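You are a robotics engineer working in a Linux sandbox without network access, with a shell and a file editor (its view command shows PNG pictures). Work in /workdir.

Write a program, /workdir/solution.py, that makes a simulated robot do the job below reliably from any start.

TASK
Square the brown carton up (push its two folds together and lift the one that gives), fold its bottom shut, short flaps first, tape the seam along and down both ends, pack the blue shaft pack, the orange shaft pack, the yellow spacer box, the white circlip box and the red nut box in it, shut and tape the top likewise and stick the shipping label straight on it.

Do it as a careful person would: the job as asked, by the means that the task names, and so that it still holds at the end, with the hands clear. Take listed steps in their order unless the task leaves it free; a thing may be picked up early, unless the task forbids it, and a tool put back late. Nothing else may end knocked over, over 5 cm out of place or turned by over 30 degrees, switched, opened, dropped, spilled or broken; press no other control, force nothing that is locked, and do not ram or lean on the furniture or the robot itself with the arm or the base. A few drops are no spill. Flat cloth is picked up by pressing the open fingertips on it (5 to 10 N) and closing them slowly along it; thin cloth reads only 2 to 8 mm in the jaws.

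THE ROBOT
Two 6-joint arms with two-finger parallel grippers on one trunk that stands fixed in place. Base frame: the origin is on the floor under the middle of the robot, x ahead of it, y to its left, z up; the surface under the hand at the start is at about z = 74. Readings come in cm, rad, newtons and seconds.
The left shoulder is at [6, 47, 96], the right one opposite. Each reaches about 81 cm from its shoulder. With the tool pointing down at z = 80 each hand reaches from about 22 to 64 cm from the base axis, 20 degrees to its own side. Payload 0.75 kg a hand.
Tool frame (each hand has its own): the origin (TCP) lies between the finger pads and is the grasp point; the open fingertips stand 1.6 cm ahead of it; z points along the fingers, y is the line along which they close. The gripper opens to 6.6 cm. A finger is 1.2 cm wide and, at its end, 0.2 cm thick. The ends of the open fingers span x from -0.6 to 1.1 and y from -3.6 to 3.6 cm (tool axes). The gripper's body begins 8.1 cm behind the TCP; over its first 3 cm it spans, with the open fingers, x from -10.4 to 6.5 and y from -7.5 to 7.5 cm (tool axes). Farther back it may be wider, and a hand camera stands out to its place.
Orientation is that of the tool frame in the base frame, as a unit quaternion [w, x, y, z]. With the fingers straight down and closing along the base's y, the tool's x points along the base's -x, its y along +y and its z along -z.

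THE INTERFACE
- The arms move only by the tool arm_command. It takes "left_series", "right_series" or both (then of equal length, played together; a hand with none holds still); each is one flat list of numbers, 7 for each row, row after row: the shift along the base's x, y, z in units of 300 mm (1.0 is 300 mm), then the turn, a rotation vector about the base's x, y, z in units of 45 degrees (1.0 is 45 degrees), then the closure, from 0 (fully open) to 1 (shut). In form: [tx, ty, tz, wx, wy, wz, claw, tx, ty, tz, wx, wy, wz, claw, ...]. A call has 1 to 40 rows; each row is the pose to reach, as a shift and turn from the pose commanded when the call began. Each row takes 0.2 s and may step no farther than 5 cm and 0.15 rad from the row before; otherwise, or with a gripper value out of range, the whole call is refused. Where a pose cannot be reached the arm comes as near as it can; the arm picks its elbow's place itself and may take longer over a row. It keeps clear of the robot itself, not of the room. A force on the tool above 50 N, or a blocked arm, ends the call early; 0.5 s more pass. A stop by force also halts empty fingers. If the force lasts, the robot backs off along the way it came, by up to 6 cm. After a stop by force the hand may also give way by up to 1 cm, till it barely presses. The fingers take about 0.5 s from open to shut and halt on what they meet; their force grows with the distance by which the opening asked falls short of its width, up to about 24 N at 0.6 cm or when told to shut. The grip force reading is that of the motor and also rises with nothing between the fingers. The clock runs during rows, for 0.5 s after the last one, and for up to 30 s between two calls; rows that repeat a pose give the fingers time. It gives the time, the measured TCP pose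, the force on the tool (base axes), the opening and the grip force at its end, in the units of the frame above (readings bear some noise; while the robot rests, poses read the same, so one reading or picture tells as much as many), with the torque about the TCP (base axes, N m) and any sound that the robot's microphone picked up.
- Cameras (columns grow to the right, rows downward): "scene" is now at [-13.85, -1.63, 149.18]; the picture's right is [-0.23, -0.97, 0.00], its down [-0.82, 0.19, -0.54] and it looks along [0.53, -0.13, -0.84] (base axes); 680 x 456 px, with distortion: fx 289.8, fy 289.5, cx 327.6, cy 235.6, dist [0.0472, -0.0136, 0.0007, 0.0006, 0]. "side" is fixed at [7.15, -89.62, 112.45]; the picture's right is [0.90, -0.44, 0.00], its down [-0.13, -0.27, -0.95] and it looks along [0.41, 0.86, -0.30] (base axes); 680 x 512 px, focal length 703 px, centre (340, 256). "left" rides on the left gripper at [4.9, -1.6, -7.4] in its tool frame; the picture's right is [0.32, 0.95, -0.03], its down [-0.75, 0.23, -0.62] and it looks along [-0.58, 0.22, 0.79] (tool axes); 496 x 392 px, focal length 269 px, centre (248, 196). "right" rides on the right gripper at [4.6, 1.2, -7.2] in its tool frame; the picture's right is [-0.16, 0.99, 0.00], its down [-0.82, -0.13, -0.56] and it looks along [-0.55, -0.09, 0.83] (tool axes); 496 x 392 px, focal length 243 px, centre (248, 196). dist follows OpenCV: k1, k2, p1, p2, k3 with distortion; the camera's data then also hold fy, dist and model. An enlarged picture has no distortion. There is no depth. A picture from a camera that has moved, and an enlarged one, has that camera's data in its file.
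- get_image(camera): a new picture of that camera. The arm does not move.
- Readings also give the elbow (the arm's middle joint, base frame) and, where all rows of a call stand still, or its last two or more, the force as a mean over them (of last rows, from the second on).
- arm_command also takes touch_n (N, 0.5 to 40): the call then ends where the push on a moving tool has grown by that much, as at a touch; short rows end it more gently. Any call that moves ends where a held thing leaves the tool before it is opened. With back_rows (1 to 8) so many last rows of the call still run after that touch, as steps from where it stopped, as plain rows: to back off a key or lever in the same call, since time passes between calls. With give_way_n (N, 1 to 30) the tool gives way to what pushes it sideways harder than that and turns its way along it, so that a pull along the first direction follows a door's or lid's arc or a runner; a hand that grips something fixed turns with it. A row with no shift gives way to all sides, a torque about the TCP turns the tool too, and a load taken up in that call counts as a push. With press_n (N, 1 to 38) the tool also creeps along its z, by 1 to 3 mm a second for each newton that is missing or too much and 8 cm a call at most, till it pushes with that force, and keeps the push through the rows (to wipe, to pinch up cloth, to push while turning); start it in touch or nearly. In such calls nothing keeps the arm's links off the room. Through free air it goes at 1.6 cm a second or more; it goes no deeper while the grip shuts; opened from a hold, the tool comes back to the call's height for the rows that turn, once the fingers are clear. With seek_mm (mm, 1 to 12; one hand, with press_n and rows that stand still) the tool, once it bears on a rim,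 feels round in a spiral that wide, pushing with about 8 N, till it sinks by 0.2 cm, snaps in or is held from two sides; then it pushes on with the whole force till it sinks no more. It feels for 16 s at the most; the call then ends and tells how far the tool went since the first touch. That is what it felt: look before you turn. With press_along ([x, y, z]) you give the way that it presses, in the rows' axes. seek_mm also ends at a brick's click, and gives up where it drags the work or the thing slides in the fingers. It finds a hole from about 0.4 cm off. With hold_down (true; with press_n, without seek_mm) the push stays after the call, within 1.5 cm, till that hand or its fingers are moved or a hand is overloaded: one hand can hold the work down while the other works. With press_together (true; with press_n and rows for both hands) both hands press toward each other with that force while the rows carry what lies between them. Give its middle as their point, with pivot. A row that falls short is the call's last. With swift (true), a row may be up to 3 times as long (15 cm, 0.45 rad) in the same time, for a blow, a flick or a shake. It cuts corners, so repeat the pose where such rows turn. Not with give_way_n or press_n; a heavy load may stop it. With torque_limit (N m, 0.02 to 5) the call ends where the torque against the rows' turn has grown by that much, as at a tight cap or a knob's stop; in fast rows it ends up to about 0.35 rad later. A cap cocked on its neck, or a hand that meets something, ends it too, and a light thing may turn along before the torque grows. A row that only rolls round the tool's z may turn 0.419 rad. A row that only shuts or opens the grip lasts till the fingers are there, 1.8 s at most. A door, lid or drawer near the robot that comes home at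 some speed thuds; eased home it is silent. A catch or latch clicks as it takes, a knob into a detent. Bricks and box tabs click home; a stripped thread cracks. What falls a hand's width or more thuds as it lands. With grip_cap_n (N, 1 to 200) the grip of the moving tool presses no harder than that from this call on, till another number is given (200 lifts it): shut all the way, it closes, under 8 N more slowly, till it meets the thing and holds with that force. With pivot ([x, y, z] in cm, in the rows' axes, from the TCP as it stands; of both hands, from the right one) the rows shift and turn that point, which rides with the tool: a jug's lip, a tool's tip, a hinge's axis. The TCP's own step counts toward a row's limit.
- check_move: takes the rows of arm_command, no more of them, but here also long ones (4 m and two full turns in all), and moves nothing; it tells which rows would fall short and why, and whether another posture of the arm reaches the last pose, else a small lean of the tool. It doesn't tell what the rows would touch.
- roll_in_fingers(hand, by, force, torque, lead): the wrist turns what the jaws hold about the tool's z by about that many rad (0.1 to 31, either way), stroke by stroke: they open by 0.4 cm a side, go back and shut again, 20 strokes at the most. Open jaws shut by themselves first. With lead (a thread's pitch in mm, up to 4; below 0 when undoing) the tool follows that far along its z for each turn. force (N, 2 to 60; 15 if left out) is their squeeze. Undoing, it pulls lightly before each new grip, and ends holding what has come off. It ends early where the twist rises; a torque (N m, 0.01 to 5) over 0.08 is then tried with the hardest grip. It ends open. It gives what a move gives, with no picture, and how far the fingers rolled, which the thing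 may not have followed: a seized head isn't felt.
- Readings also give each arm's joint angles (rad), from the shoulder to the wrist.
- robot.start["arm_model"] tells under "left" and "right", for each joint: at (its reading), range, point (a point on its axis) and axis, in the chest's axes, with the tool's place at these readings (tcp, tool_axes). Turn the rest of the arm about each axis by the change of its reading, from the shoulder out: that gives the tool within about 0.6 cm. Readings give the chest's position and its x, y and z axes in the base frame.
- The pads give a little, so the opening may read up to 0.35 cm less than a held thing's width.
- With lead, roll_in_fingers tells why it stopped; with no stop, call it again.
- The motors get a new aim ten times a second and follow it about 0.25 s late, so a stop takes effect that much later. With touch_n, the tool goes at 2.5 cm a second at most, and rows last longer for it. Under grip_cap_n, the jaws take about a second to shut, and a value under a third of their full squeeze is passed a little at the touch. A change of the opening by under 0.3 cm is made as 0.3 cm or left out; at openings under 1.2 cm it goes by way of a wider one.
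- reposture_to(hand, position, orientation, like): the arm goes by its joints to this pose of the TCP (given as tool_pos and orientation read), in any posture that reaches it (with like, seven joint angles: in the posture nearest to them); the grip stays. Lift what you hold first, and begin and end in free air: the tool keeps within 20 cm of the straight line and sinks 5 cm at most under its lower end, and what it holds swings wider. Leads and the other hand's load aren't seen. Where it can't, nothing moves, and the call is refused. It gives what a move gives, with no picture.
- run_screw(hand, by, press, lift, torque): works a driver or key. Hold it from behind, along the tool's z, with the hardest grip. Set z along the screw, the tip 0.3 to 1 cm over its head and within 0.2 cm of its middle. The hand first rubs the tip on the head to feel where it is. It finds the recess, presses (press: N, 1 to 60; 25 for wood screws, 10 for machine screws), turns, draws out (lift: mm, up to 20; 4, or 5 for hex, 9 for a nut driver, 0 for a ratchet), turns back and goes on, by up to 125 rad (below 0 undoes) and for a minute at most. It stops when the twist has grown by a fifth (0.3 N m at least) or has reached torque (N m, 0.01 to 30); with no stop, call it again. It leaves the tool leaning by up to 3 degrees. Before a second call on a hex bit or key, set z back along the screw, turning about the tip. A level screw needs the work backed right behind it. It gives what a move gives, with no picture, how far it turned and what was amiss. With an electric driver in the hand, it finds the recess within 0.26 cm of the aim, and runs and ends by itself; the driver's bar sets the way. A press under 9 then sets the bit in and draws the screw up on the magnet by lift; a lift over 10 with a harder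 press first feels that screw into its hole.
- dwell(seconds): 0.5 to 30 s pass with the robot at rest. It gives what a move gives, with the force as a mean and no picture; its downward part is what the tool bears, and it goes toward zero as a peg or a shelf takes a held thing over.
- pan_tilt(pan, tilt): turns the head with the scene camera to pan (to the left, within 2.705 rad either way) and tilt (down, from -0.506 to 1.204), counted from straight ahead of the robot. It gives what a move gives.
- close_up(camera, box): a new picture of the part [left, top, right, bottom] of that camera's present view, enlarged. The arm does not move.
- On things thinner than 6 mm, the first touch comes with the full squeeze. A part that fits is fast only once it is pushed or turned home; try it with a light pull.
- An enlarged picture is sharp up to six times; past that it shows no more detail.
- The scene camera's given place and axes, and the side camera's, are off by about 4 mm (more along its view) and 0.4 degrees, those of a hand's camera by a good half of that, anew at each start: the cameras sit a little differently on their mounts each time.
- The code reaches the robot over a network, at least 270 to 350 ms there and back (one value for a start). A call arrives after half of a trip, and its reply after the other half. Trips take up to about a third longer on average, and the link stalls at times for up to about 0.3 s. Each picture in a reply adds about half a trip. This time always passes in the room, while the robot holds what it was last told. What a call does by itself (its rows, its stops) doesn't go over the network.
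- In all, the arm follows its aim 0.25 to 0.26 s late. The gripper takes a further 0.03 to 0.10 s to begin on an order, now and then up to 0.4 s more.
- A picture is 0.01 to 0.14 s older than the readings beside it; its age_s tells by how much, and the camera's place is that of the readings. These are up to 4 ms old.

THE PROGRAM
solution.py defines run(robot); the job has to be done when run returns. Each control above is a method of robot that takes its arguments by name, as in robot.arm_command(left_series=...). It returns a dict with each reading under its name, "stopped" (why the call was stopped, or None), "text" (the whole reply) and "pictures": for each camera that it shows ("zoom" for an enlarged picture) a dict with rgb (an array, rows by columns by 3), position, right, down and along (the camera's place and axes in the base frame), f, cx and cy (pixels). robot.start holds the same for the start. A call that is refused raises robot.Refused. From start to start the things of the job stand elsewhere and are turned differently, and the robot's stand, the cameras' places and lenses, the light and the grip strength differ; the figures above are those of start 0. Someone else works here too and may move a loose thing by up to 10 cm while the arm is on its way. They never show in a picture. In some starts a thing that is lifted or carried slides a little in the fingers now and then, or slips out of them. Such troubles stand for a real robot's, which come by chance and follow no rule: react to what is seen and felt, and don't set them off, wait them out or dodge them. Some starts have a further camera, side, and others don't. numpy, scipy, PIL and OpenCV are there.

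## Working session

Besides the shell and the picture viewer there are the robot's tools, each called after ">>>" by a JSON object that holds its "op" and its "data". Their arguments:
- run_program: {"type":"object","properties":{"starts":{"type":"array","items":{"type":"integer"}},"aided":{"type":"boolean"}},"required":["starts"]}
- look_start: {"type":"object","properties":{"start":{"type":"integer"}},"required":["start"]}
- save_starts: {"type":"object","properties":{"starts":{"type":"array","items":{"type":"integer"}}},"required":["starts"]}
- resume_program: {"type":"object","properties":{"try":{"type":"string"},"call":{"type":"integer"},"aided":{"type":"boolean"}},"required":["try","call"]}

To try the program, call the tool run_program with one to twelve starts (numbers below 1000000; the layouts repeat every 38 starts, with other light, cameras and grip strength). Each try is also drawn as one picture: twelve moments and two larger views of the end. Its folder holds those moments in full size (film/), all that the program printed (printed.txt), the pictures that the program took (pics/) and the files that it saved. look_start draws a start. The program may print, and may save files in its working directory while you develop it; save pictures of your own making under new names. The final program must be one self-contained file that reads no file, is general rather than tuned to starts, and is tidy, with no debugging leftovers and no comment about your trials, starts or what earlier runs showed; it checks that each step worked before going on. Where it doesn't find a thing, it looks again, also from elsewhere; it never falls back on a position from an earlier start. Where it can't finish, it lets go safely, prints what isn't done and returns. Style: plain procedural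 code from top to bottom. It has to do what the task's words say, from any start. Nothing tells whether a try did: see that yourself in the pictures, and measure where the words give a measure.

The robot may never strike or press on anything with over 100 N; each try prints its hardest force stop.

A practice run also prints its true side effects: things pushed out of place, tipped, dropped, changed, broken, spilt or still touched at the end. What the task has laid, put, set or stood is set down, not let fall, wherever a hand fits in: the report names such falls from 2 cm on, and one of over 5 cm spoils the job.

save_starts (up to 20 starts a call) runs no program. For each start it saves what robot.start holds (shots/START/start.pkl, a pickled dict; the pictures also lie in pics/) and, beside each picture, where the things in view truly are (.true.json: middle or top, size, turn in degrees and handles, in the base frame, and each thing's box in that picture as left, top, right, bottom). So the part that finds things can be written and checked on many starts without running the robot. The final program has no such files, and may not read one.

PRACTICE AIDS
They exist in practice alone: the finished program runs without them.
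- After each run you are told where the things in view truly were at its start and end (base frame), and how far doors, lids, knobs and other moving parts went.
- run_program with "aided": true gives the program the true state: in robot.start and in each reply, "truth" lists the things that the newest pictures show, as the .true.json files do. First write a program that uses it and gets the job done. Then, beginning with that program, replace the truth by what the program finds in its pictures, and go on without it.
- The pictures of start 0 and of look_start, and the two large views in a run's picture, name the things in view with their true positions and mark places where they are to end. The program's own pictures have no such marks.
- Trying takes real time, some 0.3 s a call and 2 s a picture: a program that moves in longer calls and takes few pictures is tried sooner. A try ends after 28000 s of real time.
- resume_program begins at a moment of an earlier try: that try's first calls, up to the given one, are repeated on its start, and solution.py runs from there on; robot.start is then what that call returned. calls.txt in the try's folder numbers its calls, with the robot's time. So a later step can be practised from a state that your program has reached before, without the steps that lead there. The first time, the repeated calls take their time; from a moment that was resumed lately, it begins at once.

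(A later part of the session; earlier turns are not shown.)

```bash
cd /workdir && cat prog/l_pack.py
```

```text
# ------------------------------------------------------------------ packing

FLOOR = BOARD / 2 - HINGE_HEIGHTS[1]
# Where things go in the carton, as u, w and the height that they rest on: the packs side by side, the boxes in a row on them.
PACK_SLOTS = [(0, across, FLOOR) for across in (2.5, -2.5)]
BOX_SLOTS = [(way, 0, FLOOR + 2.8) for way in (8.8, -8.2, 0.3)]
BOX_CORNER = np.array([28.0, 32.0])   # boxes that are in the way go as near to here as they can
# Ways to take a pack or box, the easiest first: from which end, and how far the hand leans along it and across it.
MOVING_GRIPS = sorted(itertools.product((0, 180), range(-32, 57, 8), (0, 7, -7, 13, -13, 20, -20, 26, -26)),
                      key=lambda grip: abs(grip[1]) + 3 * abs(grip[2]))
LIFTING_GRIPS = [grip for grip in MOVING_GRIPS if grip[1] <= 32 and abs(grip[2]) <= 13]
DRAWING_GRIPS = sorted(itertools.product((0, 180), range(-12, 49, 12), (0, 9, -9, 18, -18, 25, -25, 31, -31, 34, -34)),
                       key=lambda grip: abs(grip[1] - 13) + 3 * abs(grip[2]))


def splay_flaps():
    """Bends the upper flaps outward to give a hand room between them."""
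    see_standing()
    bend_flaps_outward(X, -Y)
    for hand in HANDS:
        park(hand)
    see_standing(SPREAD, OPEN)
    if max(world["upper flaps"][::2]) > -4:
        raise Trouble("the flaps do not stay apart")


@functools.cache
def leaning_fingers(end, slant, sideways):
    return turn(Z, end) @ turn(X, sideways) @ tool(lean(X, slant), x=-X)


def around(block, end, slant, sideways, back=0.0, offset=0.0, play=1.8):
    """A pose with a finger on each side of a pack or box. The hand leans by slant along it and by sideways across it."""
    half = block[2]
    opening = min(2 * half[1] + play, FULL_OPENING)
    fingers = leaning_fingers(end, slant, sideways)
    lowest = 0.55 + (opening / 2 - 0.6) * abs(cos_sin(sideways)[1]) + 0.6 * abs(cos_sin(slant)[1])
    depth = 0.4 + min(half[2] - lowest, 0.8)
    return in_frame(block, [offset, 0, 0.4] - (depth / fingers[2, 2] + back) * fingers[:, 2], fingers, opening)


def route_around(block, grip, offset=0.0):
    return [around(block, *grip, back, offset, play) for back, play in ((10, 1.8), (3.5, 1.8), (0, 1.8), (0, 0.8))]


def weight_to_allow(name):
    """A box may weigh nearly as much as a pack."""
    return max(world["weights"][name], 4.3)


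def likely_grips(hand, name, block, grips, offset, weight, margin=0.08, least=0.0):
    """Those of the grips that a hand has the reach, the strength and the room for."""
    fingers = block[1] @ np.array([leaning_fingers(*grip) for grip in grips])
    tips = block[0] + offset * block[1][:, 0] + 0.4 * Z - fingers[:, :, 2] / fingers[:, 2:, 2] / 2
    joints = postures_for(hand, tips, fingers)
    fit = (joint_margin(joints).max(1) > margin) & (strength_to_spare(hand, tips, fingers, weight) > 0.3)
    if fit.any():
        fit[fit] = clearance(hand, joints[fit, 0], 2 * block[2][1] + 1, (name, "table", *HANDS)) > least
    return list(itertools.compress(grips, fit))


def room_to_grip(hand, name, block, grip):
    """How much room a hand has to take a pack or box that lies like this block."""
    return room_along(hand, route_around(block, grip) + [around((block[0] + 5 * Z, *block[1:]), *grip)], (name, "table", *HANDS))


def route_into(hand, name, slot, slant, pitch, carried_at, opening):
    """Poses that lower a thing, whose middle is at carried_at in the tool's axes, into a slot. The hand leans to the carton's middle."""
    inward, half = SIDE[hand] * X, things[name][2]
    fingers = turn(X, 4.6 * slot[1]) @ tool(lean(inward, slant), x=-inward)
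    return [on_carton(slot + (half[2] + 0.3 + 0.1 * abs(slot[1]) + up) * Z - fingers @ carried_at, fingers, opening)
            for up in (15 - slot[2] + half[0] * abs(cos_sin(pitch)[1]), 2, 0)]


def packing_plan(name, block, slots, reserve=0.0):
    """The best hand, grip, slot and slant in the carton for a thing that lies like this block, or None."""
    @functools.cache
    def room_at_table(hand, grip):
        return room_to_grip(hand, name, block, grip)

    @functools.cache
    def room_in_carton(hand, slot, slant, pitch):
        return room_along(hand, route_into(hand, name, slot, slant, pitch, -0.8 * Z, 2 * block[2][1] + 1), ("table", *HANDS))

    def awkwardness(hand, grip, slot, slant):
        roll = 4.6 * slot[1] * SIDE[hand] - grip[2]
        return abs(grip[1]) + 3 * abs(grip[2]) + abs(roll) + 5 * abs(slant - grip[1]) + 40 * slots.index(slot) * (name in BOXES)

    plans = sorted(((hand, grip, slot, grip[1] + pitch) for hand in HANDS
                    for grip in likely_grips(hand, name, block, LIFTING_GRIPS, 0, weight_to_allow(name) + 0.4 * reserve)
                    for slot in slots for pitch in (0, 4, -8, 8, -16)), key=lambda plan: awkwardness(*plan))
    for least, least_inside in ((1.0, 0.3), (0.2 + 0.7 * reserve, 0.35 * reserve - 0.1), (0.2 + 0.7 * reserve, 1.45 * reserve - 1.2)):
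        for hand, grip, slot, slant in plans:
            if room_at_table(hand, grip) > least and room_in_carton(hand, slot, slant, slant - grip[1]) > least_inside:
                return hand, grip, slot, slant
    return None


def drawn(block, offset, swing, pull, lift=0.0):
    """Where a pack that is held at an offset from its middle lies, when it is swung round its other end, pulled and lifted."""
    (middle, axes, half), end = block, np.sign(offset)
    turned = axes @ turn(Z, swing) @ turn(Y, -end * np.degrees(lift / (2 * half[0])))
    return middle + end * ((half[0] + pull) * turned[:, 0] - half[0] * axes[:, 0]), turned, half


def stages_of(name, draws):
    """How a pack lies before and after each stroke (swing, pull) of the draws (hand, offset, strokes)."""
    stages = [things[name]]
    for _, offset, strokes in draws:
        for stroke in strokes:
            stages.append(drawn(stages[-1], offset, *stroke))
    return stages


def drawing_route(name, draw, grip):
    """Poses that take a pack near one end, draw it over the table and leave it. Out of leaning fingers it rolls a little away."""
    offset, stages, tilt = draw[1], stages_of(name, [draw]), leaning_fingers(*grip)[1, 2]
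    middle, axes, half = stages[-1]
    before_rolling = (middle - 3.5 * tilt * abs(tilt) * axes[:, 1], axes, half)
    return (route_around(stages[0], grip, offset) + [around(drawn(block, offset, 0, 0, 1.3), *grip, 0, offset, 0.8) for block in stages]
            + [around(before_rolling, *grip, back, offset, 0.8) for back in (0, 0.3, 6)])


def trips(before, after, offset):
    """Whether the end of a pack that lies on the table would be pushed against the mat's edge."""
    gaps = [gap_to(middle - np.sign(offset) * half[0] * axes[:, 0], [world["mat"]]) for middle, axes, half in (before, after)]
    return gaps[0] > -2 and gaps[1] < min(gaps[0], 2)


def upright(grips, most):
    """Those of the grips that lean across the thing by no more than this."""
    return [grip for grip in grips if abs(grip[2]) <= most]


def search_draws(name, slots, careful, least):
    """Searches for draws that bring a pack to where it can be lifted. Gives them and the grip for the first, or None.

    A careful plan leaves its later draws a reserve, as a pack does not end just where it is drawn to.
    """
    def gaps(block):
        return gaps_to(outline_of(block), all_but(name)).min(1)

    def offer(effort, block, grips, draws):
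        way_to_go = min(length((block[0] - shoulder(hand)) * FLAT) for hand in HANDS)
        if grips:
            heapq.heappush(queue, (effort + way_to_go, draws, effort, block, grips))

    def offer_new_draws(effort, block, draws):
        for hand, share in itertools.product(HANDS, (0.88, -0.88, 0.6, -0.6) if name in PACKS else (0.6, -0.6)):
            offer(effort + 18 - 12 * abs(share), block, upright(DRAWING_GRIPS, 25 if draws and careful else 90), draws + [(hand, share * block[2][0], ())])

    @functools.cache
    def best_grip(draw):
        return most_room(draw[0], first_grips[draw], lambda *grip: drawing_route(name, draw, grip), (name, "table", *HANDS), 0.3)

    first_gaps, first_grips, queue, seen = gaps(things[name]) - 0.4, {}, [], set()
    offer_new_draws(0, things[name], [])
    while queue and len(seen) < 12000:
        _, draws, effort, block, grips = heapq.heappop(queue)
        hand, offset, strokes = draws[-1]
        state = (hand, offset, not strokes, *np.round(block[0] / 2), round(yaw_of(block[1][:, 0]) / 8))
        if state in seen or (gaps(block) < np.minimum(1.6 if draws[1:] and careful else 0.8, first_gaps)).any():
            continue
        if draws[1:] and best_grip(draws[0])[0] < least:
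            continue
        seen.add(state)
        grips = likely_grips(hand, name, block, grips, offset, 0, 0.14 if draws[1:] and careful else 0.04, 0 if draws[1:] else least + 0.4)
        if not grips:
            continue
        first_grips.setdefault(draws[0], grips)
        for swing, pull in ((8, 0), (-8, 0), (0, 3), (0, -3)):
            after = drawn(block, offset, swing, pull)
            if gap_to(after[0], [world["table top"]]) < -5 and (pull >= 0 or not trips(block, after, offset)):
                offer(effort + 1 + 2 * (pull < 0), after, upright(grips, 90 if pull >= 0 else 18 if careful else 25),
                      draws[:-1] + [(hand, offset, (*strokes, (swing, pull)))])
        if strokes:
            offer_new_draws(effort + abs(grips[0][2]) / 6, block, draws)
            if packing_plan(name, block, slots, 1.0) and best_grip(draws[0])[0] > least:
                note("search", len(seen), len(draws))  # dev
                return draws, best_grip(draws[0])[1]
    note("search", len(seen), "failed")  # dev
    return None


def drawing_plan(name, slots):
    return search_draws(name, slots, True, -0.4) or search_draws(name, slots, False, -0.4) or search_draws(name, slots, False, -1.0)


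def cleared_drawing_plan(name, slots):
    """Moves the boxes off the way that a thing is best drawn along, and gives the plan for drawing it."""
    boxes = {box: solids.pop(box) for box in BOXES if box in solids}
    plan = drawing_plan(name, slots)
    solids.update(boxes)
    for margin in (3, 9) if plan else ():
        clear_boxes([(middle, axes, half + margin) for middle, axes, half in stages_of(name, plan[0])], 1)
        if among_boxes := drawing_plan(name, slots):
            return among_boxes
    return None


def draw_nearer(name, draws, grip):
    """A pack is too heavy to lift at arm's length, so it is first drawn nearer by one end."""
    hand = draws[0][0]
    note("draw", name, hand, draws[0][1], "".join({8: "L", -8: "R", 3: "p", -3: "X"}[sum(s)] for s in draws[0][2]), grip)  # dev
    park(OTHER[hand])
    come_around(hand, name, lambda: drawing_route(name, draws[0], grip))
    route = drawing_route(name, draws[0], grip)
    move(step=0.9, hold=1, **{hand: route[2:4]})
    set_jaws(0, [hand], SQUEEZES[name])
    show("end grip", [hand])  # dev
    if not gripped(hand, name):
        raise Trouble(f"the {name} is not in the jaws")
    move(step=0.4, hold=1, push={hand: world["weights"][name] / 2 * Z}, **{hand: [(*route[4][:2], 0)]})
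    move(step=0.8, swing=3, **{hand: [(*pose[:2], 0) for pose in route[5:-3]]})
    show("drawn", [hand])  # dev
    move(step=0.4, push={hand: 0 * Z}, **{hand: [(*route[-3][:2], 0)]})
    move(hold=3, **{hand: [(*route[-2][:2], 5.5)]})
    move(**{hand: [(*route[-1][:2], 5.5)]})
    note_place(name, stages_of(name, draws[:1])[-1])
    note("expected", things[name][0], yaw_of(things[name][1][:, 0]))  # dev
    if not confirmed(name, look(hand)):
        park(hand)
        find(name)


def raking_route(name, side, share, yaw, angle, beyond):
    """Poses that hook the shut fingers over a thing's top edge on one side, and draw it back, though not against the mat's edge."""
    (middle, axes, half), away = things[name], heading(yaw)
    fingers, spot = tool(lean(away, angle), x=-Z), half * share * heading(side + 90)
    tip = spot + half * (heading(side) + Z) + beyond * (away - 0.33 * Z) - 0.6 * fingers[:, 0]
    pull = np.clip(abs(gap_to(middle + axes @ (spot - half * heading(side)), [world["mat"]])), 1.5, 4)
    return [in_frame(things[name], tip - back * away + up * Z, fingers, 0) for back, up in ((4, 7), (0, 2), (0, 0), (pull, 0), (pull, 5))]


def raking_plan(name):
    """The hand, and the numbers for the raking route, with which a thing is raked onto free table; or None."""
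    middle, axes, half = things[name]
    spots = list(itertools.product((90, 270), (0.8, -0.8, 0.92, -0.92))) * (name in PACKS) + [(side, 0) for side in (0, 90, 180, 270)]
    for beyond, angle, swivel, hand, (side, share) in itertools.product((1, 0.6), (54, 61, 48), (0, 8, -8, 16, -16), HANDS, spots):
        yaw = swivel + yaw_of((middle - shoulder(hand)) @ axes + half * share * heading(side + 90))
        route = raking_route(name, side, share, yaw, angle, beyond)
        raked_part = (route[3][0] * FLAT + middle * Z - 3 * axes @ heading(yaw), axes, np.minimum(half, 4))
        if heading(yaw) @ heading(side) > 0.75 and gap_to_others(name, raked_part) > 0.3 and room_along(hand, route, (name, "table", *HANDS)) > -0.3:
            return hand, (side, share, yaw, angle, beyond)
    return None


def rake_nearer(name):
    """What lies too far off to be gripped is raked a little nearer."""
    plan = raking_plan(name)
    note("rake", name, plan)  # dev
    if not plan:
        raise Trouble(f"the {name} is out of reach")
    hand, way = plan
    park(OTHER[hand])
    come_around(hand, name, lambda: raking_route(name, *way))
    route = raking_route(name, *way)
    move(step=0.5, **{hand: route[2:3]})
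    exert(**{hand: -10 * Z})
    move(step=0.3, **{hand: route[3:4]})
    exert(**{hand: 0 * Z})
    move(**{hand: route[4:]})
    park(hand)
    find(name)


def moving_plan(name, suits):
    """The hand, grip and block with which a box gets to a free spot that suits(block), near to the left arm, or None."""
    def with_fingers(block):
        return (*block[:2], block[2] + 1.6 * Y)

    def awkwardness(hand, grip):
        lack = -min(strength_to_spare(hand, *around(things[name], *grip)[:2], weight_to_allow(name) + 1.5), 0)
        return abs(grip[1]) + 3 * abs(grip[2]) + 3 * min(lack, 15)

    middle, _, half = things[name]
    others = [with_fingers(things[box]) for box in BOXES if box != name and box in solids]
    spots = np.array(sorted(itertools.product(range(22, 60), range(-10, 51), [middle[2]]), key=lambda spot: length(spot[:2] - BOX_CORNER)))
    spots = spots[(gap_to(spots, [world["table top"]]) < -3.2) & (gap_to(spots, all_but(name)) > 4.5)]
    rooms = {hand: {grip: room_to_grip(hand, name, things[name], grip) for grip in sorted(MOVING_GRIPS, key=functools.partial(awkwardness, hand))}
             for hand in HANDS}
    for least, hand in itertools.product((0.5, 0, -0.4, -0.7, -1), HANDS):
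        grips = {}
        for grip in (grip for grip, room in rooms[hand].items() if room > least):
            grips.setdefault((*grip[:2], 0), grip)
        for spot, yaw in itertools.product(spots if grips else (), (90, -90, 60, -120, 120, -60, 0, 180)):
            goal = (spot, turn(Z, yaw), half)
            if gap_to(outline_of(goal), others).min() > 1 and gap_to_others(name, with_fingers(goal)) > 1 and suits(goal):
                for squared in likely_grips(hand, name, goal, list(grips), 0, 0):
                    if room_to_grip(hand, name, goal, squared) > 0.7:
                        return hand, grips[squared], goal
    return None


def move_aside(name, hand, grip, goal):
    note("aside", name, hand, grip, things[name][0], goal[0], yaw_of(goal[1][:, 0]))  # dev
    take(hand, name, lambda: route_around(things[name], grip))
    put_down(hand, goal)
    park(hand)


def well_placed(name, zones, margin, block):
    """Whether a box would be out of the zones, and could be taken while the carton stands open at the packing place."""
    if gap_to(outline_of(block), zones).min() < margin:
        return False
    x, y, yaw = world["packing place"]
    with carton_imagined(carton_blocks([x, y, world["table"] + CARTON_HALF[2]], turn(Z, yaw), SPREAD, SHUT)):
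        return any(room_to_grip("left", name, block, grip) > 0.8 for grip in likely_grips("left", name, block, MOVING_GRIPS, 0, 0))


def clear_boxes(zones, rounds):
    """Moves the boxes out of the zones. From the second round on, all are moved closer together to make room."""
    boxes = sorted((name for name in BOXES if name in solids), key=lambda name: length(find(name)[0][:2] - BOX_CORNER))
    for k, name in enumerate(boxes * rounds):
        misplaced = [box for box in boxes if not well_placed(box, zones, 0, things[box])]
        if name in misplaced or (misplaced and k >= len(boxes)):
            plan = moving_plan(name, functools.partial(well_placed, name, zones, 0.7))
            if plan and (name in misplaced or length(plan[2][0] - things[name][0]) > 1.2):
                move_aside(name, *plan)


def make_room():
    """Moves the boxes away from where the carton is going to be handled."""
    middle, axes, half = find(CARTON)
    needed = [(middle - 24 * axes[:, 0], axes, np.array([4.0, 3.0, 9.0])), (middle - 22 * axes[:, 0], axes, np.array([3.5, 13.5, 9.0])),
              (*standing_frame(*world["packing place"]), CARTON_HALF + [2, 2, 20])]
    clear_boxes(needed, 3)
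    if any(gap_to(outline_of(things[name]), needed).min() < -1 for name in BOXES):
        raise Trouble("a box is in the carton's way")


def slipped_in(name, slots):
    """Looks whether a thing that has left the fingers over the carton lies in it. If so, it is noted as packed."""
    (middle, axes, half), carton = things[name], things[CARTON]
    if gap_to(middle, [carton]) > 0:
        return False
    slot = min(slots, key=lambda slot: length(carton[0] + carton[1] @ slot - middle))
    start = middle * FLAT + (carton[0][2] + slot[2] + half[2]) * Z
    for hand in HANDS:
        if view := peek(hand, start):
            _, agreement, seen = best_fit(view, name.split()[0], hidden_part(view), lambda n: as_parts([(start + n[:3], axes @ turn(Z, n[3]), half)]),
                                          [[0, 0, 0, yaw] for yaw in (0, 15, -15)], [1.5, 1.5, 0.3, 10], 0.4)
            dev_view("slipped", view); note("slipped in", name, agreement, seen)  # dev
            park(hand)
            if agreement > 0.55 and seen > 0.3:
                world["packed"][name] = slot
                del solids[name]
                return True
    return False


def pack(name):
    """Puts a pack or box into one of the free slots."""
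    slots = [slot for slot in (PACK_SLOTS if name in PACKS else BOX_SLOTS) if slot not in world["packed"].values()]
    see_standing()
    if slipped_in(name, slots):
        return
    find(name)
    for _ in range(9):
        plan = packing_plan(name, things[name], slots)
        if plan:
            break
        if name in BOXES and (detour := moving_plan(name, lambda block: packing_plan(name, block, slots))):
            move_aside(name, *detour)
        elif drawing := cleared_drawing_plan(name, slots):
            draw_nearer(name, *drawing)
        else:
            rake_nearer(name)
    if not plan:
        raise Trouble(f"no hand can bring the {name} to the carton")
    hand, grip, slot, slant = plan
    note("plan", name, plan)  # dev
    park(OTHER[hand])
    take(hand, name, lambda: route_around(things[name], grip))

    def route():
        return route_into(hand, name, slot, slant, slant - grip[1], arms[hand]["weight point"], 0)

    travel(hand, route())
    see_in_hand(hand)
    see_standing()
    above, nearly, down = route()
    move(step=1, hold=1, **{hand: [above, nearly]})
    move(step=0.4, hold=1, **{hand: [down]})
    show("down", [hand]); dev_inside(hand)  # dev
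    if pose_now(hand)[0][2] > down[0][2] + 1.4 or not gripped(hand, name):
        raise Trouble(f"the {name} does not get down into the carton")
    release(hand, min(2 * things[name][2][1] + 1.2, FULL_OPENING))
    world["packed"][name] = slot
    move(step=1.2, **{hand: [shifted(hand, above[0] - down[0])]})
    dev_inside(hand)  # dev
    park(hand)
```

```bash
cd /workdir && cat prog/n_run.py prog/m_label.py prog/d_things.py
```

```text
# ------------------------------------------------------------------ the job

def back_away(hand):
    """Draws a hand back from what it is near, as far as that goes on a straight line."""
    with contextlib.suppress(Trouble):
        for _ in range(4):
            if clearance(hand, arms[hand]["joints"][None], arms[hand]["opening"])[0] < 2.5:
                withdraw(hand, 5)


def free_hand(hand):
    """Puts back what a hand still holds, lets go of the rest and parks the arm."""
    name = arms[hand]["holds"]
    if name and gripped(hand, name) and carried_frame(hand)[0][2] > things[name][0][2] + 1:
        back_away(hand)
        put_down(hand, things[name])
    else:
        if name:
            note_place(name, lying_under(name, carried_frame(hand)))
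        release(hand, min(float(reading(hand, "width")) + 2.5, FULL_OPENING))
    back_away(hand)
    park(hand)


def free_hands():
    """Brings both hands clear after a step has gone wrong."""
    for action in [lambda: exert(left=0 * Z, right=0 * Z)] + [functools.partial(free_hand, hand) for hand in HANDS[::-1] * 2]:
        try:
            action()
        except Trouble as trouble:
            note("RECOVERY", str(trouble))  # dev
            print(f"While clearing the hands: {trouble}.")


def run(robot):
    wake_up(robot)
    steps = [("finding the things", survey),
             ("making room", make_room),
             ("squaring the carton up", square_up),
             ("standing it on its top", stand_up),
             ("laying the tape gun ready", lambda: slide_gun([GUN_SLANT])),
             ("bringing the carton to the taping place", lambda: carry_by_flaps(world["taping place"])),
             ("shutting and taping its bottom", seal),
             ("bringing it to the packing place", lambda: carry_by_ends(world["packing place"])),
             ("turning it over", lambda: carry_by_ends(world["packing place"], 1)),
             ("spreading its flaps", splay_flaps),
             *[(f"packing the {name}", functools.partial(pack, name)) for name in PACKS + BOXES],
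             ("bringing it back to the taping place", lambda: carry_by_flaps(world["taping place"])),
             ("shutting and taping its top", seal),
             ("putting the tape gun back", put_gun_back),
             ("sticking the label on", stick_label)]
    failures = 0
    steps = dev_steps(steps)  # dev
    while steps and failures < 5:
        try:
            steps[0][1]()
            steps, failures = steps[1:], 0
            DEV["left"] = len(steps); ckpt(steps[0][0] if steps else "DONE")  # dev
        except Trouble as trouble:
            dev_trouble(trouble)  # dev
            print(f"Trouble in {steps[0][0]}: {trouble}.")
            failures += 1
            free_hands()
    if steps:
        print("Not done: " + ", ".join(title for title, _ in steps) + ".")
# ------------------------------------------------------------------ the label

LABEL_EDGE, LABEL_PINCH, LABEL_ACROSS = 5.7, 1.2, 3.4   # from its middle to its free edge; how much is pinched; its w on the carton


def at_label_edge(roll, slant, back=0.0, up=0.0, opening=0.0):
    """A pose with one finger above the label's free edge and the other below it."""
    return in_frame(things[LABEL], [LABEL_PINCH - LABEL_EDGE - back, 0, up], tool(lean(X, slant), y=roll * Z), opening)


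def peeling_route(roll, slant):
    return ([at_label_edge(roll, slant, back, up, 2.6) for back, up in ((5, 4), (3, 0), (0, 0))]
            + [at_label_edge(roll, slant, back, up) for back, up in ((1, 1), (2, 3), (4, 6), (6, 13))])


def laying_label(roll, way, up, dip=45.0, opening=0.0, askew=(0.0, 0.0)):
    """The left hand's pose over the carton. askew is how far the label is swung and shifted in the fingers."""
    fingers = tool(lean(X, 90 - dip), y=roll * Z)
    return on_carton([way, LABEL_ACROSS, CARTON_HALF[2] + up] - askew[1] * fingers[:, 0], fingers @ turn(Y, -askew[0]), opening)


def see_label_in_hand(roll):
    """How far the drooping label is swung and shifted in the fingers, or None if it does not show there."""
    tip, fingers = pose_now("left")

    def shape(numbers):
        swing, shift, slide, *droops = numbers
        axes = fingers @ turn(Y, swing)
        steps = [axes @ turn(X, roll * droop)[:, 2] * 2 * LABEL_EDGE / 3 for droop in np.cumsum([0, *droops])]
        spine = np.cumsum([tip + axes @ [shift, 0, slide - LABEL_PINCH], *steps], 0)
        return [np.vstack([spine[k:k + 2] + side * HALF_SIZES[LABEL][1] * axes[:, 0] for side in (-1, 1)]) for k in range(3)]

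    view = look_closely(tip + 5 * fingers[:, 2], 10)
    numbers, agreement, seen = best_fit(view, "white", hidden_part(view), shape, [[swing, 0, 0, 20, 6] for swing in (0, 8, -8, 16, -16, 25, -25)],
                                        [8, 0.6, 0.5, 8, 4])
    dev_view("label", view, parts=shape(numbers)); note("label in hand", numbers, agreement, seen)  # dev
    return numbers[:2] if agreement > 0.7 and seen > 0.4 else None


def label_lies_straight():
    middle, axes, _ = things[CARTON]

    def shape(numbers):
        return [corners_of(middle + axes @ [*numbers[:2], CARTON_HALF[2]], axes @ turn(Z, numbers[2]), HALF_SIZES[LABEL])]

    view = look_closely(corners_of(*things[CARTON]), 0)
    numbers, agreement, _ = best_fit(view, "white", hidden_part(view), shape, list(itertools.product((-2, 0, 2), (1, 3, 5), (-15, 0, 15))), [2, 2, 10], 0.25)
    dev_view("label", view, parts=shape(numbers)); note("label lies", numbers, agreement)  # dev
    return agreement > 0.7 and abs(numbers[2]) < 10


def press_label(way):
    """Presses on the label with both right fingertips, and keeps pressing."""
    route = [on_carton([way + up / 3, LABEL_ACROSS, CARTON_HALF[2] + 0.3 + up], tool(lean(-X, 25), x=X), 4.0) for up in (3, 0)]
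    if length(pose_sent("right")[0] - route[0][0]) > 8:
        travel("right", route)
    move(step=0.8, right=route)
    exert(right=-9 * Z)


def stop_pressing():
    exert(right=0 * Z)
    move(right=[shifted("right", 3 * Z)])


def peel_label():
    """Peels the label off its feeder and brings it over the carton. Gives the hand's roll, and how askew the label is in it."""
    find(LABEL)
    rolls = sorted((1, -1), key=lambda roll: -room_along("left", [laying_label(roll, -3, up) for up in (12, 2)], AT_WORK))
    roll, slant = roomiest("left", itertools.product(rolls, (65, 60, 55, 50)), peeling_route, (LABEL,))
    travel("left", peeling_route(roll, slant))
    check_unmoved("left", LABEL)
    routes = {"left": peeling_route(roll, slant)}
    along(routes, 1, 3, step=0.8, hold=1)
    set_jaws(0, ["left"])
    along(routes, 3, None, step=0.7)
    arms["left"]["load"] = np.array([[0, -1.5 * roll, 6, 5.5]])
    del solids[LABEL][0]
    travel("left", [laying_label(roll, -4, 11, 15), laying_label(roll, -3, 12), laying_label(roll, -3.6, 2)])
    dev_label("shown")  # dev
    askew = see_label_in_hand(roll)
    if askew is None and confirmed(LABEL, look_closely(corners_of(*things[LABEL]), 5)):
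        raise Trouble("the label is still on its feeder")
    return roll, (0, 0) if askew is None else askew


def stick_label():
    """Lays the label beside the seam, its free end first, and presses it on."""
    see_shut()
    roll, askew = peel_label()
    see_shut()
    move(left=[laying_label(roll, -3, 12, askew=askew)])
    move(step=0.7, left=[laying_label(roll, way, up, askew=askew) for way, up in ((-3, 7), (-3.6, 4), (-3.6, 2))])
    dev_label("laid")  # dev
    press_label(4.3)
    set_jaws(1.6, ["left"])
    move(step=0.6, left=[laying_label(roll, way, up, opening=1.6, askew=askew) for way, up in ((-6.5, 3.5), (-11, 8))])
    let_go_of_load("left")
    park("left")
    for way in (0.3, -3.7):
        stop_pressing()
        press_label(way)
    stop_pressing()
    park("right")
    dev_label("stuck")  # dev
    see_shut()
    if not label_lies_straight():
        print("Not done: the label does not lie straight on the carton.")
# ------------------------------------------------------------------ finding the things

PACKS = ("blue shaft pack", "orange shaft pack")
BOXES = ("yellow spacer box", "white circlip box", "red nut box")
CARTON, GUN, LABEL = "brown carton", "red tape gun", "white shipping label"
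HALF_SIZES = {**dict.fromkeys(PACKS, (12.3, 1.5, 1.4)), **dict.fromkeys(BOXES, (3.72, 2.5, 1.87)),
              CARTON: (21.5, 13.1, 0.77), GUN: (15.35, 6.25, 2.9), LABEL: (5.7, 3.8, 0.01)}
FEEDER_HEIGHT = 7.5
WORK_AREA = (np.array([49.0, -14.0, 78.0]), np.eye(3), np.array([30.0, 72.0, 9.0]))
HALF_LENGTH, HALF_WIDTH, BOARD, FLAP = 13.5, 8.0, 0.4, 8.0   # the carton's inside, its board and its flaps
HINGE_HEIGHTS = (5.1, 4.7, 5.1, 4.7)                         # above the walls' middle: near, right, far and left flap
OPEN, SHUT = (0, 0, 0, 0), (90, 90, 90, 90)                  # the angles of these flaps
SPREAD, HALF_OPEN = (-15, -15, -15, -15), (34, 86, 34, 86)
MAT = 0.2
GUN_HUB = np.array([3.55, 1.0, 0.0])


def carton_blocks(middle, axes, upper, lower, corner_angle=90.0):
    """Each wall with its upper and its lower flap; upper and lower give the flaps' angles."""
    slant, blocks = heading(corner_angle), []
    for k, (along, hinge) in enumerate(zip((X, slant, -X, -slant), HINGE_HEIGHTS)):
        half, out = (HALF_LENGTH, HALF_WIDTH)[k % 2], np.array([along[1], -along[0], 0])
        centre = (-HALF_WIDTH * slant, HALF_LENGTH * X, HALF_WIDTH * slant, -HALF_LENGTH * X)[k] + BOARD / 2 * out
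        blocks.append((centre, [along, out, Z], [half, BOARD / 2, hinge]))
        for up, angle in ((Z, upper[k]), (-Z, lower[k])):
            c, s = cos_sin(angle)
            blocks.append((centre + hinge * up + (FLAP / 2 - 0.1) * (c * up - s * out), [along, c * out + s * up, c * up - s * out],
                           [half - 0.3, BOARD / 2, FLAP / 2 + 0.1]))
    return [(middle + axes @ centre, axes @ np.transpose(rows), np.array(half)) for centre, rows, half in blocks]


def as_parts(blocks):
    return [corners_of(*block) for block in blocks]


def gun_blocks(middle, axes):
    """The tape gun's handle, head and roll. Its x points to its head."""
    blocks = [([-8.85, -1.7, 0], 0, [6.45, 1.2, 1.7]), ([12, -3.6, 0], 0, [3.7, 2.8, 2.9])]
    blocks += [(GUN_HUB, yaw, [5.4, 2.2, 2.9]) for yaw in (0, 45, 90, 135)]
    return [(middle + axes @ centre, axes @ turn(Z, yaw), np.array(half)) for centre, yaw, half in blocks]


def gun_parts(middle, axes):
    """The tape gun's red parts: its handle and the hub of its roll."""
    rim = np.array([heading(angle) for angle in range(0, 360, 20)])
    handle = [[x, -1.7 + i * y, j * z] for x in (-15.3, -2.4) for y, z in ((1.05, 1.3), (0.6, 1.75)) for i in (-1, 1) for j in (-1, 1)]
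    return [middle + np.array(part) @ axes.T for part in (handle, GUN_HUB + 2.45 * Z + 3.75 * rim)]


def as_block(name, numbers):
    """Middle, axes and half sizes of a thing on the table, from its x, y, yaw, scale and extra height."""
    x, y, yaw, scale, lift = numbers
    half = scale * np.array(HALF_SIZES[name])
    return np.array([x, y, world["table"] + lift + (FEEDER_HEIGHT if name == LABEL else half[2])]), turn(Z, yaw), half


def looks_of(name, block):
    """The shapes that a thing's colour may take. Of a white box, any side may be as dark as the table."""
    middle, axes, _ = block
    corners = corners_of(*block)
    if name == CARTON:
        return [as_parts(carton_blocks(middle, axes @ turn(X, 90), OPEN, OPEN, 2.0))]
    if name == GUN:
        return [gun_parts(middle, axes)]
    if name == "white circlip box":
        return [[corners[[1, 3, 5, 7] + feet]] for feet in ([0, 2, 4, 6], [], [0, 2], [0, 4])]
    return [[corners]]


def sightings(name, view):
    """Fits of a thing to each patch of its colour in the work area: (merit, agreement, share seen, numbers)."""
    hidden = hidden_part(view, as_parts(solids.get(CARTON, []) if name != CARTON else []))
    spread = np.array([3, 3, 30, 0.03 if name in BOXES else 1e-4, 1e-4 if world["table felt"] else 1.0])
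    anchor = np.vstack(looks_of(name, as_block(name, [0, 0, 0, 1, 0]))[0][:1 if name == GUN else None]).mean(0)
    others = [block for other in PACKS + BOXES + (LABEL,) if other != name for block in solids.get(other, [])]
    for mask in colour_masks(view, name.split()[0]):
        edges = edge_pixels(mask, hidden)
        for contour in cv2.findContours(mask, cv2.RETR_EXTERNAL, cv2.CHAIN_APPROX_SIMPLE)[0]:
            if cv2.contourArea(contour) < 100:
                continue
            spot = point_at(view, np.array(cv2.minAreaRect(contour)[0]), anchor[2])
            area = cv2.contourArea(cv2.convexHull(contour)) / pixels_per_cm(view, spot) ** 2
            sight = spot + np.outer([0, 1.5, 3], unit(camera_pose(view)[0] - spot))
            if not 5 < area < 12 * np.prod(HALF_SIZES[name][:2]) or gap_to(spot, [WORK_AREA]) > 0 or gap_to(sight, others).min() < 0.3:
                continue
            guesses = [[*(spot - turn(Z, yaw) @ anchor)[:2], yaw, 1, 0] for yaw in range(-180, 180, 12)]
            if name in things and gap_to(spot, [things[name]]) < 1:
                guesses.append([*things[name][0][:2], yaw_of(things[name][1][:, 0]), 1, 0])
            for k in range(len(looks_of(name, as_block(name, guesses[0])))):
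                numbers, agreement, seen = fit_outline(view, edges, hidden, lambda n: looks_of(name, as_block(name, n))[k], guesses, spread)
                if abs(numbers[3] - 1) < 0.125:
                    yield agreement ** 2 * seen * area ** 0.15, agreement, seen, numbers


def note_place(name, block):
    """Notes where a thing is. With the label go the space under its free end, the feeder and its peeling bar."""
    things[name] = middle, axes, half = block
    solids[name] = gun_blocks(middle, axes) if name == GUN else [block]
    if name == LABEL:
        parts = [(-1.4 * Z, half + 1.4 * Z), ([3, 0, -FEEDER_HEIGHT / 2], [5.5, 5.9, FEEDER_HEIGHT / 2]), ([-2.5, 0, -1], [1, 5.2, 1])]
        solids[name] = [(middle + axes @ centre, axes, np.array(size)) for centre, size in parts]


def outline_of(block):
    middle, axes, half = block
    return middle + np.array([[x, y, 0] for x in np.linspace(-1, 1, 2 + int(half[0])) for y in (-1, 0, 1)]) * half @ axes.T


def gap_to_others(name, block):
    return gap_to(outline_of(block), all_but(name)).min()


def spotted(name, view, least_seen):
    """Looks for a thing in one view and, if enough of its outline shows, notes where it is."""
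    fits = [fit for fit in sightings(name, view) if fit[1] > 0.7 and fit[2] > least_seen]
    dev_view("spot_" + name.split()[0] + name.split()[-1], view)  # dev
    if not fits:
        note("not spotted", name, view["camera"])  # dev
        return False
    numbers = max(fits, key=lambda fit: fit[0])[3]
    if name != GUN and heading(numbers[2]) @ (X if name == LABEL else -Y) < 0:
        numbers[2] += 180
    note_place(name, as_block(name, numbers))
    dev_spotted(name, view, max(fits, key=lambda fit: fit[0])[1:])  # dev
    return True


def confirmed(name, view):
    """Whether a view shows a thing about where it is thought to be. If so, its place is corrected."""
    middle, axes, half = things[name]

    def block(numbers):
        return middle + axes @ numbers[:3], axes @ turn(Z, numbers[3]), half

    hidden = hidden_part(view, as_parts(solids[CARTON]) if name != CARTON else ())
    end_on = name in PACKS and view["camera"] in HANDS   # such a view tells little about the place along the pack
    guesses, spread = [[way, 0, 0, 0] for way in ((0,) if end_on else (0, 3, -3, 6, -6, 9, -9))], [0.06 if end_on else 0.7, 0.7, 0.03, 4]
    numbers, agreement, seen = max((best_fit(view, name.split()[0], hidden, lambda n: looks_of(name, block(n))[k], guesses, spread)
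                                    for k in range(len(looks_of(name, things[name])))), key=lambda fit: fit[1])
    dev_view("conf_" + name.split()[0] + name.split()[-1], view, parts=looks_of(name, block(numbers))[0])  # dev
    if agreement < 0.7 or seen < 0.3 or length(numbers[:2]) > 1.8 or abs(numbers[3]) > 10:
        note("not confirmed", name, view["camera"], numbers, agreement, seen)  # dev
        return False
    note_place(name, block(numbers * [1, 1, 0, 1]))
    dev_spotted(name, view, (agreement, seen))  # dev
    return True


def look_around(pan=-0.15):
    """Turns the head to the work area and gives views of its left, middle and right part."""
    ask("pan_tilt", pan=pan, tilt=0.85)
    look("scene")
    middle, axes, half = WORK_AREA
    return [look_closely(corners_of(middle + y * Y, axes, [half[0] - 4, half[1] - 42, 0]), 0) for y in (0, 40, -40)]


def searched_out(name, views):
    """Looks closely at the likeliest patches in wide views until one of them is the thing."""
    fits = sorted((fit for view in views for fit in sightings(name, view)), key=lambda fit: -fit[0])
    tried = []
    for block in (as_block(name, fit[3]) for fit in fits):
        if len(tried) < 4 and all(length(block[0] - place) > 6 for place in tried):
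            tried.append(block[0])
            if spotted(name, look_closely(corners_of(*block), 5), 0.6):
                return True
    return False


def peek(hand, target):
    """Brings a hand's camera above a point and gives its view, or None where the arm cannot get there."""
    away = unit((target - shoulder(hand)) * FLAT)
    for back, height, angle in itertools.product((4, 10, 16), (20, 27), (-15, 0, 15)):
        pose = (target - back * away + height * Z, tool(lean(away, angle), x=-away), FULL_OPENING)
        if room_along(hand, [pose]) > 3:
            travel(hand, [pose])
            return look(hand)
    return None


def find(name):
    """Finds a thing on the table, where it was last seen or elsewhere, and gives its middle, axes and half sizes."""
    if name in things:
        view = look_closely(corners_of(*things[name]), 5)
        if spotted(name, view, 0.6) or confirmed(name, view):
            return things[name]
    free_hands = [hand for hand in HANDS if not arms[hand]["holds"]]
    spots = [things[name][0]] if name in things else []
    for pan in (-0.15, 0.1):
        for spot in spots:
            hand = min(free_hands, key=lambda hand: length(spot - shoulder(hand)))
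            view = peek(hand, spot)
            if view and spotted(name, view, 0.5):
                return things[name]
        for hand in free_hands:
            park(hand)
        if searched_out(name, look_around(pan)):
            return things[name]
        spots = [np.array([x, y, world["table"]]) for y in (35, 8, -18, -45) for x in (32, 60)]
    raise Trouble(f"the {name} is not to be found")
```

```bash
cd /workdir && ls runs | tail -15 && grep -nE "touch|push|drag|roomiest|RETRY|carton fit|CKPT|STOP|stop" runs/110_start24/log.txt | cut -c1-210 | head -120
```

```text
109_start50
109_start54
110_start11
110_start17
110_start24
110_start25
110_start26
110_start27
110_start31
110_start32
110_start34
110_start35
110_start37
110_start44
dry26.pkl
2:121 roomiest left 2.58 (40 0)
3:124 touch l p [40.85 -9.2  75.66] dp [-0.03 -0.14  0.17] dR [-0.  -0.5 -0.5] F [-6.9 11.3  6.2] w 0.0
4:125 touch l p [40.91 -9.3  75.67] dp [ 0.04 -0.25  0.68] dR [-0.4 -0.7 -0.5] F [-7.4 14.   9.3] w 0.0
15:137 CKPT making room t 261.90 cpu 28.70
41:188 CKPT squaring the carton up t 395.00 cpu 34.22
42:189 carton fit [  41.95   -7.39 -114.4     2.67    0.09] 1.00 0.69
44:189 roomiest 1.93 (30 40) -1.77 25 -99.00 0
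45:189 roomiest 1.61 (25 0) 0.51 25 1.60 2
46:189 roomiest left 1.91 (17 3 -5 0)
47:189 roomiest right 3.49 (17 26 0 0)
48:192 carton fit [  41.91   -7.41 -114.36    2.63   -0.01] 1.00 0.50
50:193 drag {left:0.01 right:0.24} ([-0.2 -1.3  6.3] [-3.2 -3.1 22.7])
51:194 dragging l p [36.03 -7.93 75.42] dp [-0.13  0.12 -0.01] dR [ 0.4 -0.3 -0.6] F [-8.  17.8 13.6] w 3.96
52:194 dragging r p [ 31.04 -31.03  75.81] dp [-0.17  0.03  0.14] dR [-0.1 -0.3  0.1] F [ 1.7  0.6 -0.4] w 4.05
53:195 ! (stopped in row 4 (right hand): the force on the tool passed its limit at 50 N (the readings are from after the stop); the commanded pose is now the measured one)
54:195 TROUBLE stopped in row 4 (right hand): the force on the tool passed its limit at 50 N (the readings are from after the stop); the commanded pose is now the measured one (square_up:1404 drag_to_roomier_pl
55:195 CKPT trouble t 414.70 cpu 36.82
56:212 carton fit [  42.12   -7.03 -111.53    2.62    0.2 ] 1.00 0.73
58:212 roomiest 1.62 (36 20) -1.31 25 -0.01 0
59:212 roomiest 1.80 (25 0) 1.71 33 1.83 2
60:212 roomiest left 1.89 (17 3 -5 0)
61:212 roomiest right 4.87 (17 26 0 0)
62:215 carton fit [  42.08   -7.07 -111.47    2.59    0.09] 1.00 0.52
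64:216 drag {left:0.02 right:0.30} ([ 0.8 -0.8  5.8] [-4.7 -5.4 26.3])
65:217 dragging l p [36.3 -7.9 75.5] dp [-0.06  0.08  0.06] dR [ 0.2 -0.3 -0.4] F [-3.7  8.5 11.9] w 3.96
66:217 dragging r p [ 32.33 -31.2   75.85] dp [-0.25  0.01  0.13] dR [-0.2  0.   0. ] F [ 8.1  5.2 -2.3] w 3.99
67:232 carton fit [  42.13   -2.89 -105.55    2.36    0.38] 1.00 0.82
69:232 roomiest 2.09 (20 20) 1.64 33 1.22 2
70:236 carton fit [  42.12   -2.89 -105.52    2.41    0.31] 1.00 0.79
72:237 touch 0.00 -0.20 -0.04
73:238 push 15 -0.06 -0.06 (-0.06 0.14)
74:240 carton fit [  40.11   -4.04 -102.55   -4.37    3.22] 1.00 0.67
76:254 carton fit [  40.31   -4.19 -102.87    2.48    0.31] 1.00 0.79
78:254 roomiest 1.79 (25 0) 2.11 33 2.29 0
79:258 carton fit [  40.28   -4.18 -102.84    2.39    0.31] 1.00 0.75
81:259 touch -0.15 -0.16 -0.23
82:260 push 15 -0.17 -0.31 (-0.17 0.09)
83:262 carton fit [  38.89   -5.37 -100.34    2.91   -0.27] 0.99 0.64
85:276 carton fit [  38.71   -5.34 -100.11    2.6     0.13] 1.00 0.76
87:276 roomiest 1.54 (20 0) 2.91 33 2.11 0
88:280 carton fit [  38.64   -5.33 -100.06    2.48    0.22] 1.00 0.70
90:281 touch 0.15 -0.20 0.07
91:282 push 15 -0.10 0.14 (0.02 0.18)
92:284 carton fit [ 36.69  -6.35 -96.74  -5.05   3.25] 0.99 0.56
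94:298 carton fit [ 36.84  -6.45 -97.09   2.82   0.09] 1.00 0.69
96:298 roomiest 1.77 (20 0) 3.71 33 2.36 0
97:302 carton fit [ 36.84  -6.43 -97.03   2.54   0.13] 1.00 0.62
99:303 touch -0.30 -0.08 -0.33
100:304 push 15 -0.11 -0.30 (-0.02 0.00)
101:306 carton fit [ 35.39  -7.44 -94.32   2.75  -0.11] 1.00 0.45
103:320 carton fit [ 35.47  -7.51 -94.56   2.24   0.3 ] 1.00 0.62
105:320 roomiest 1.80 (20 0) 2.91 33 2.41 0
106:324 carton fit [ 35.34  -7.49 -94.41   2.84   0.08] 1.00 0.54
108:325 touch 0.30 -0.07 0.12
109:326 push 15 -0.11 0.27 (0.12 0.21)
110:328 carton fit [ 33.98  -8.35 -91.91   2.55  -0.04] 1.00 0.43
112:342 carton fit [ 34.1   -8.37 -92.14   2.1    0.25] 1.00 0.61
114:342 roomiest 1.87 (20 0) 2.43 33 2.50 0
115:346 carton fit [ 33.95  -8.37 -92.     2.8   -0.  ] 1.00 0.52
117:347 touch 0.00 -0.13 -0.25
118:348 push 22 -0.19 -0.07 (-0.08 -0.00)
119:350 carton fit [ 32.58  -9.76 -88.68  -2.29   1.81] 1.00 0.42
121:364 carton fit [ 32.3   -9.75 -88.57   2.13   0.22] 1.00 0.61
123:364 roomiest 1.80 (20 0) 1.86 33 2.46 0
124:368 carton fit [ 32.17  -9.75 -88.43   2.66   0.01] 1.00 0.50
126:369 touch -0.15 -0.13 -0.21
127:370 push 22 -0.11 -0.22 (0.02 -0.09)
128:372 carton fit [ 31.67 -11.05 -86.32  -2.61   1.29] 1.00 0.40
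130:386 carton fit [ 31.16 -11.05 -86.19   2.06   0.32] 1.00 0.60
132:386 roomiest 1.50 (20 0) 1.62 29 2.21 0
133:390 carton fit [ 31.11 -11.07 -86.1    2.15   0.23] 1.00 0.44
135:391 touch 0.15 -0.15 -0.16
136:392 push 22 -0.12 0.04 (0.03 -0.14)
137:394 carton fit [ 30.27 -12.03 -83.92  -2.07   1.8 ] 1.00 0.38
139:408 carton fit [ 29.95 -12.03 -83.7    2.08   0.31] 1.00 0.60
141:408 roomiest 2.05 (25 0) 1.23 25 1.58 0
142:412 carton fit [ 29.91 -12.03 -83.66   2.18   0.18] 1.00 0.49
144:413 touch -0.30 -0.04 -0.46
145:414 push 22 -0.13 -0.42 (-0.02 -0.08)
146:416 carton fit [ 29.98 -11.69 -83.97  16.99   0.03] 1.00 0.46
150:420 carton fit [ 30.14 -11.4  -82.39  97.11  -0.07] 1.00 0.65
152:423 carton fit [ 30.16 -11.42 -82.46  97.16  -0.09] 1.00 0.70
157:438 CKPT trouble t 1019.90 cpu 87.96
158:449 carton fit [ 31.01 -11.33 -83.88  90.66  -0.04] 1.00 0.74
160:449 CKPT standing it on its top t 1034.30 cpu 89.94
162:449 roomiest left -99.00 (25)
163:449 TROUBLE the left hand has no room (stand_up:1550 swing_end_nearer:1533 come_to_carton:1455 <lambda>:1533 roomiest:479)
164:449 CKPT trouble t 1034.30 cpu 90.02
166:459 roomiest left -99.00 (25)
167:459 TROUBLE the left hand has no room (stand_up:1550 swing_end_nearer:1533 come_to_carton:1455 <lambda>:1533 roomiest:479)
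168:459 CKPT trouble t 1050.90 cpu 90.24
170:469 roomiest left -99.00 (25)
171:469 TROUBLE the left hand has no room (stand_up:1550 swing_end_nearer:1533 come_to_carton:1455 <lambda>:1533 roomiest:479)
172:469 CKPT trouble t 1065.10 cpu 90.46
174:479 roomiest left -99.00 (25)
175:479 TROUBLE the left hand has no room (stand_up:1550 swing_end_nearer:1533 come_to_carton:1455 <lambda>:1533 roomiest:479)
176:479 CKPT trouble t 1079.40 cpu 90.68
178:489 roomiest left -99.00 (25)
179:489 TROUBLE the left hand has no room (stand_up:1550 swing_end_nearer:1533 come_to_carton:1455 <lambda>:1533 roomiest:479)
180:489 CKPT trouble t 1093.70 cpu 90.90
181:489 CRASH Trouble the left hand has no room (job:2769 run:2665 dev_trouble:2758 run:2661 stand_up:1550 swing_end_nearer:1533 come_to_carton:1455 <lambda>:1533 roomiest:479)
182:489 CKPT end t 1093.70 cpu 90.91
```

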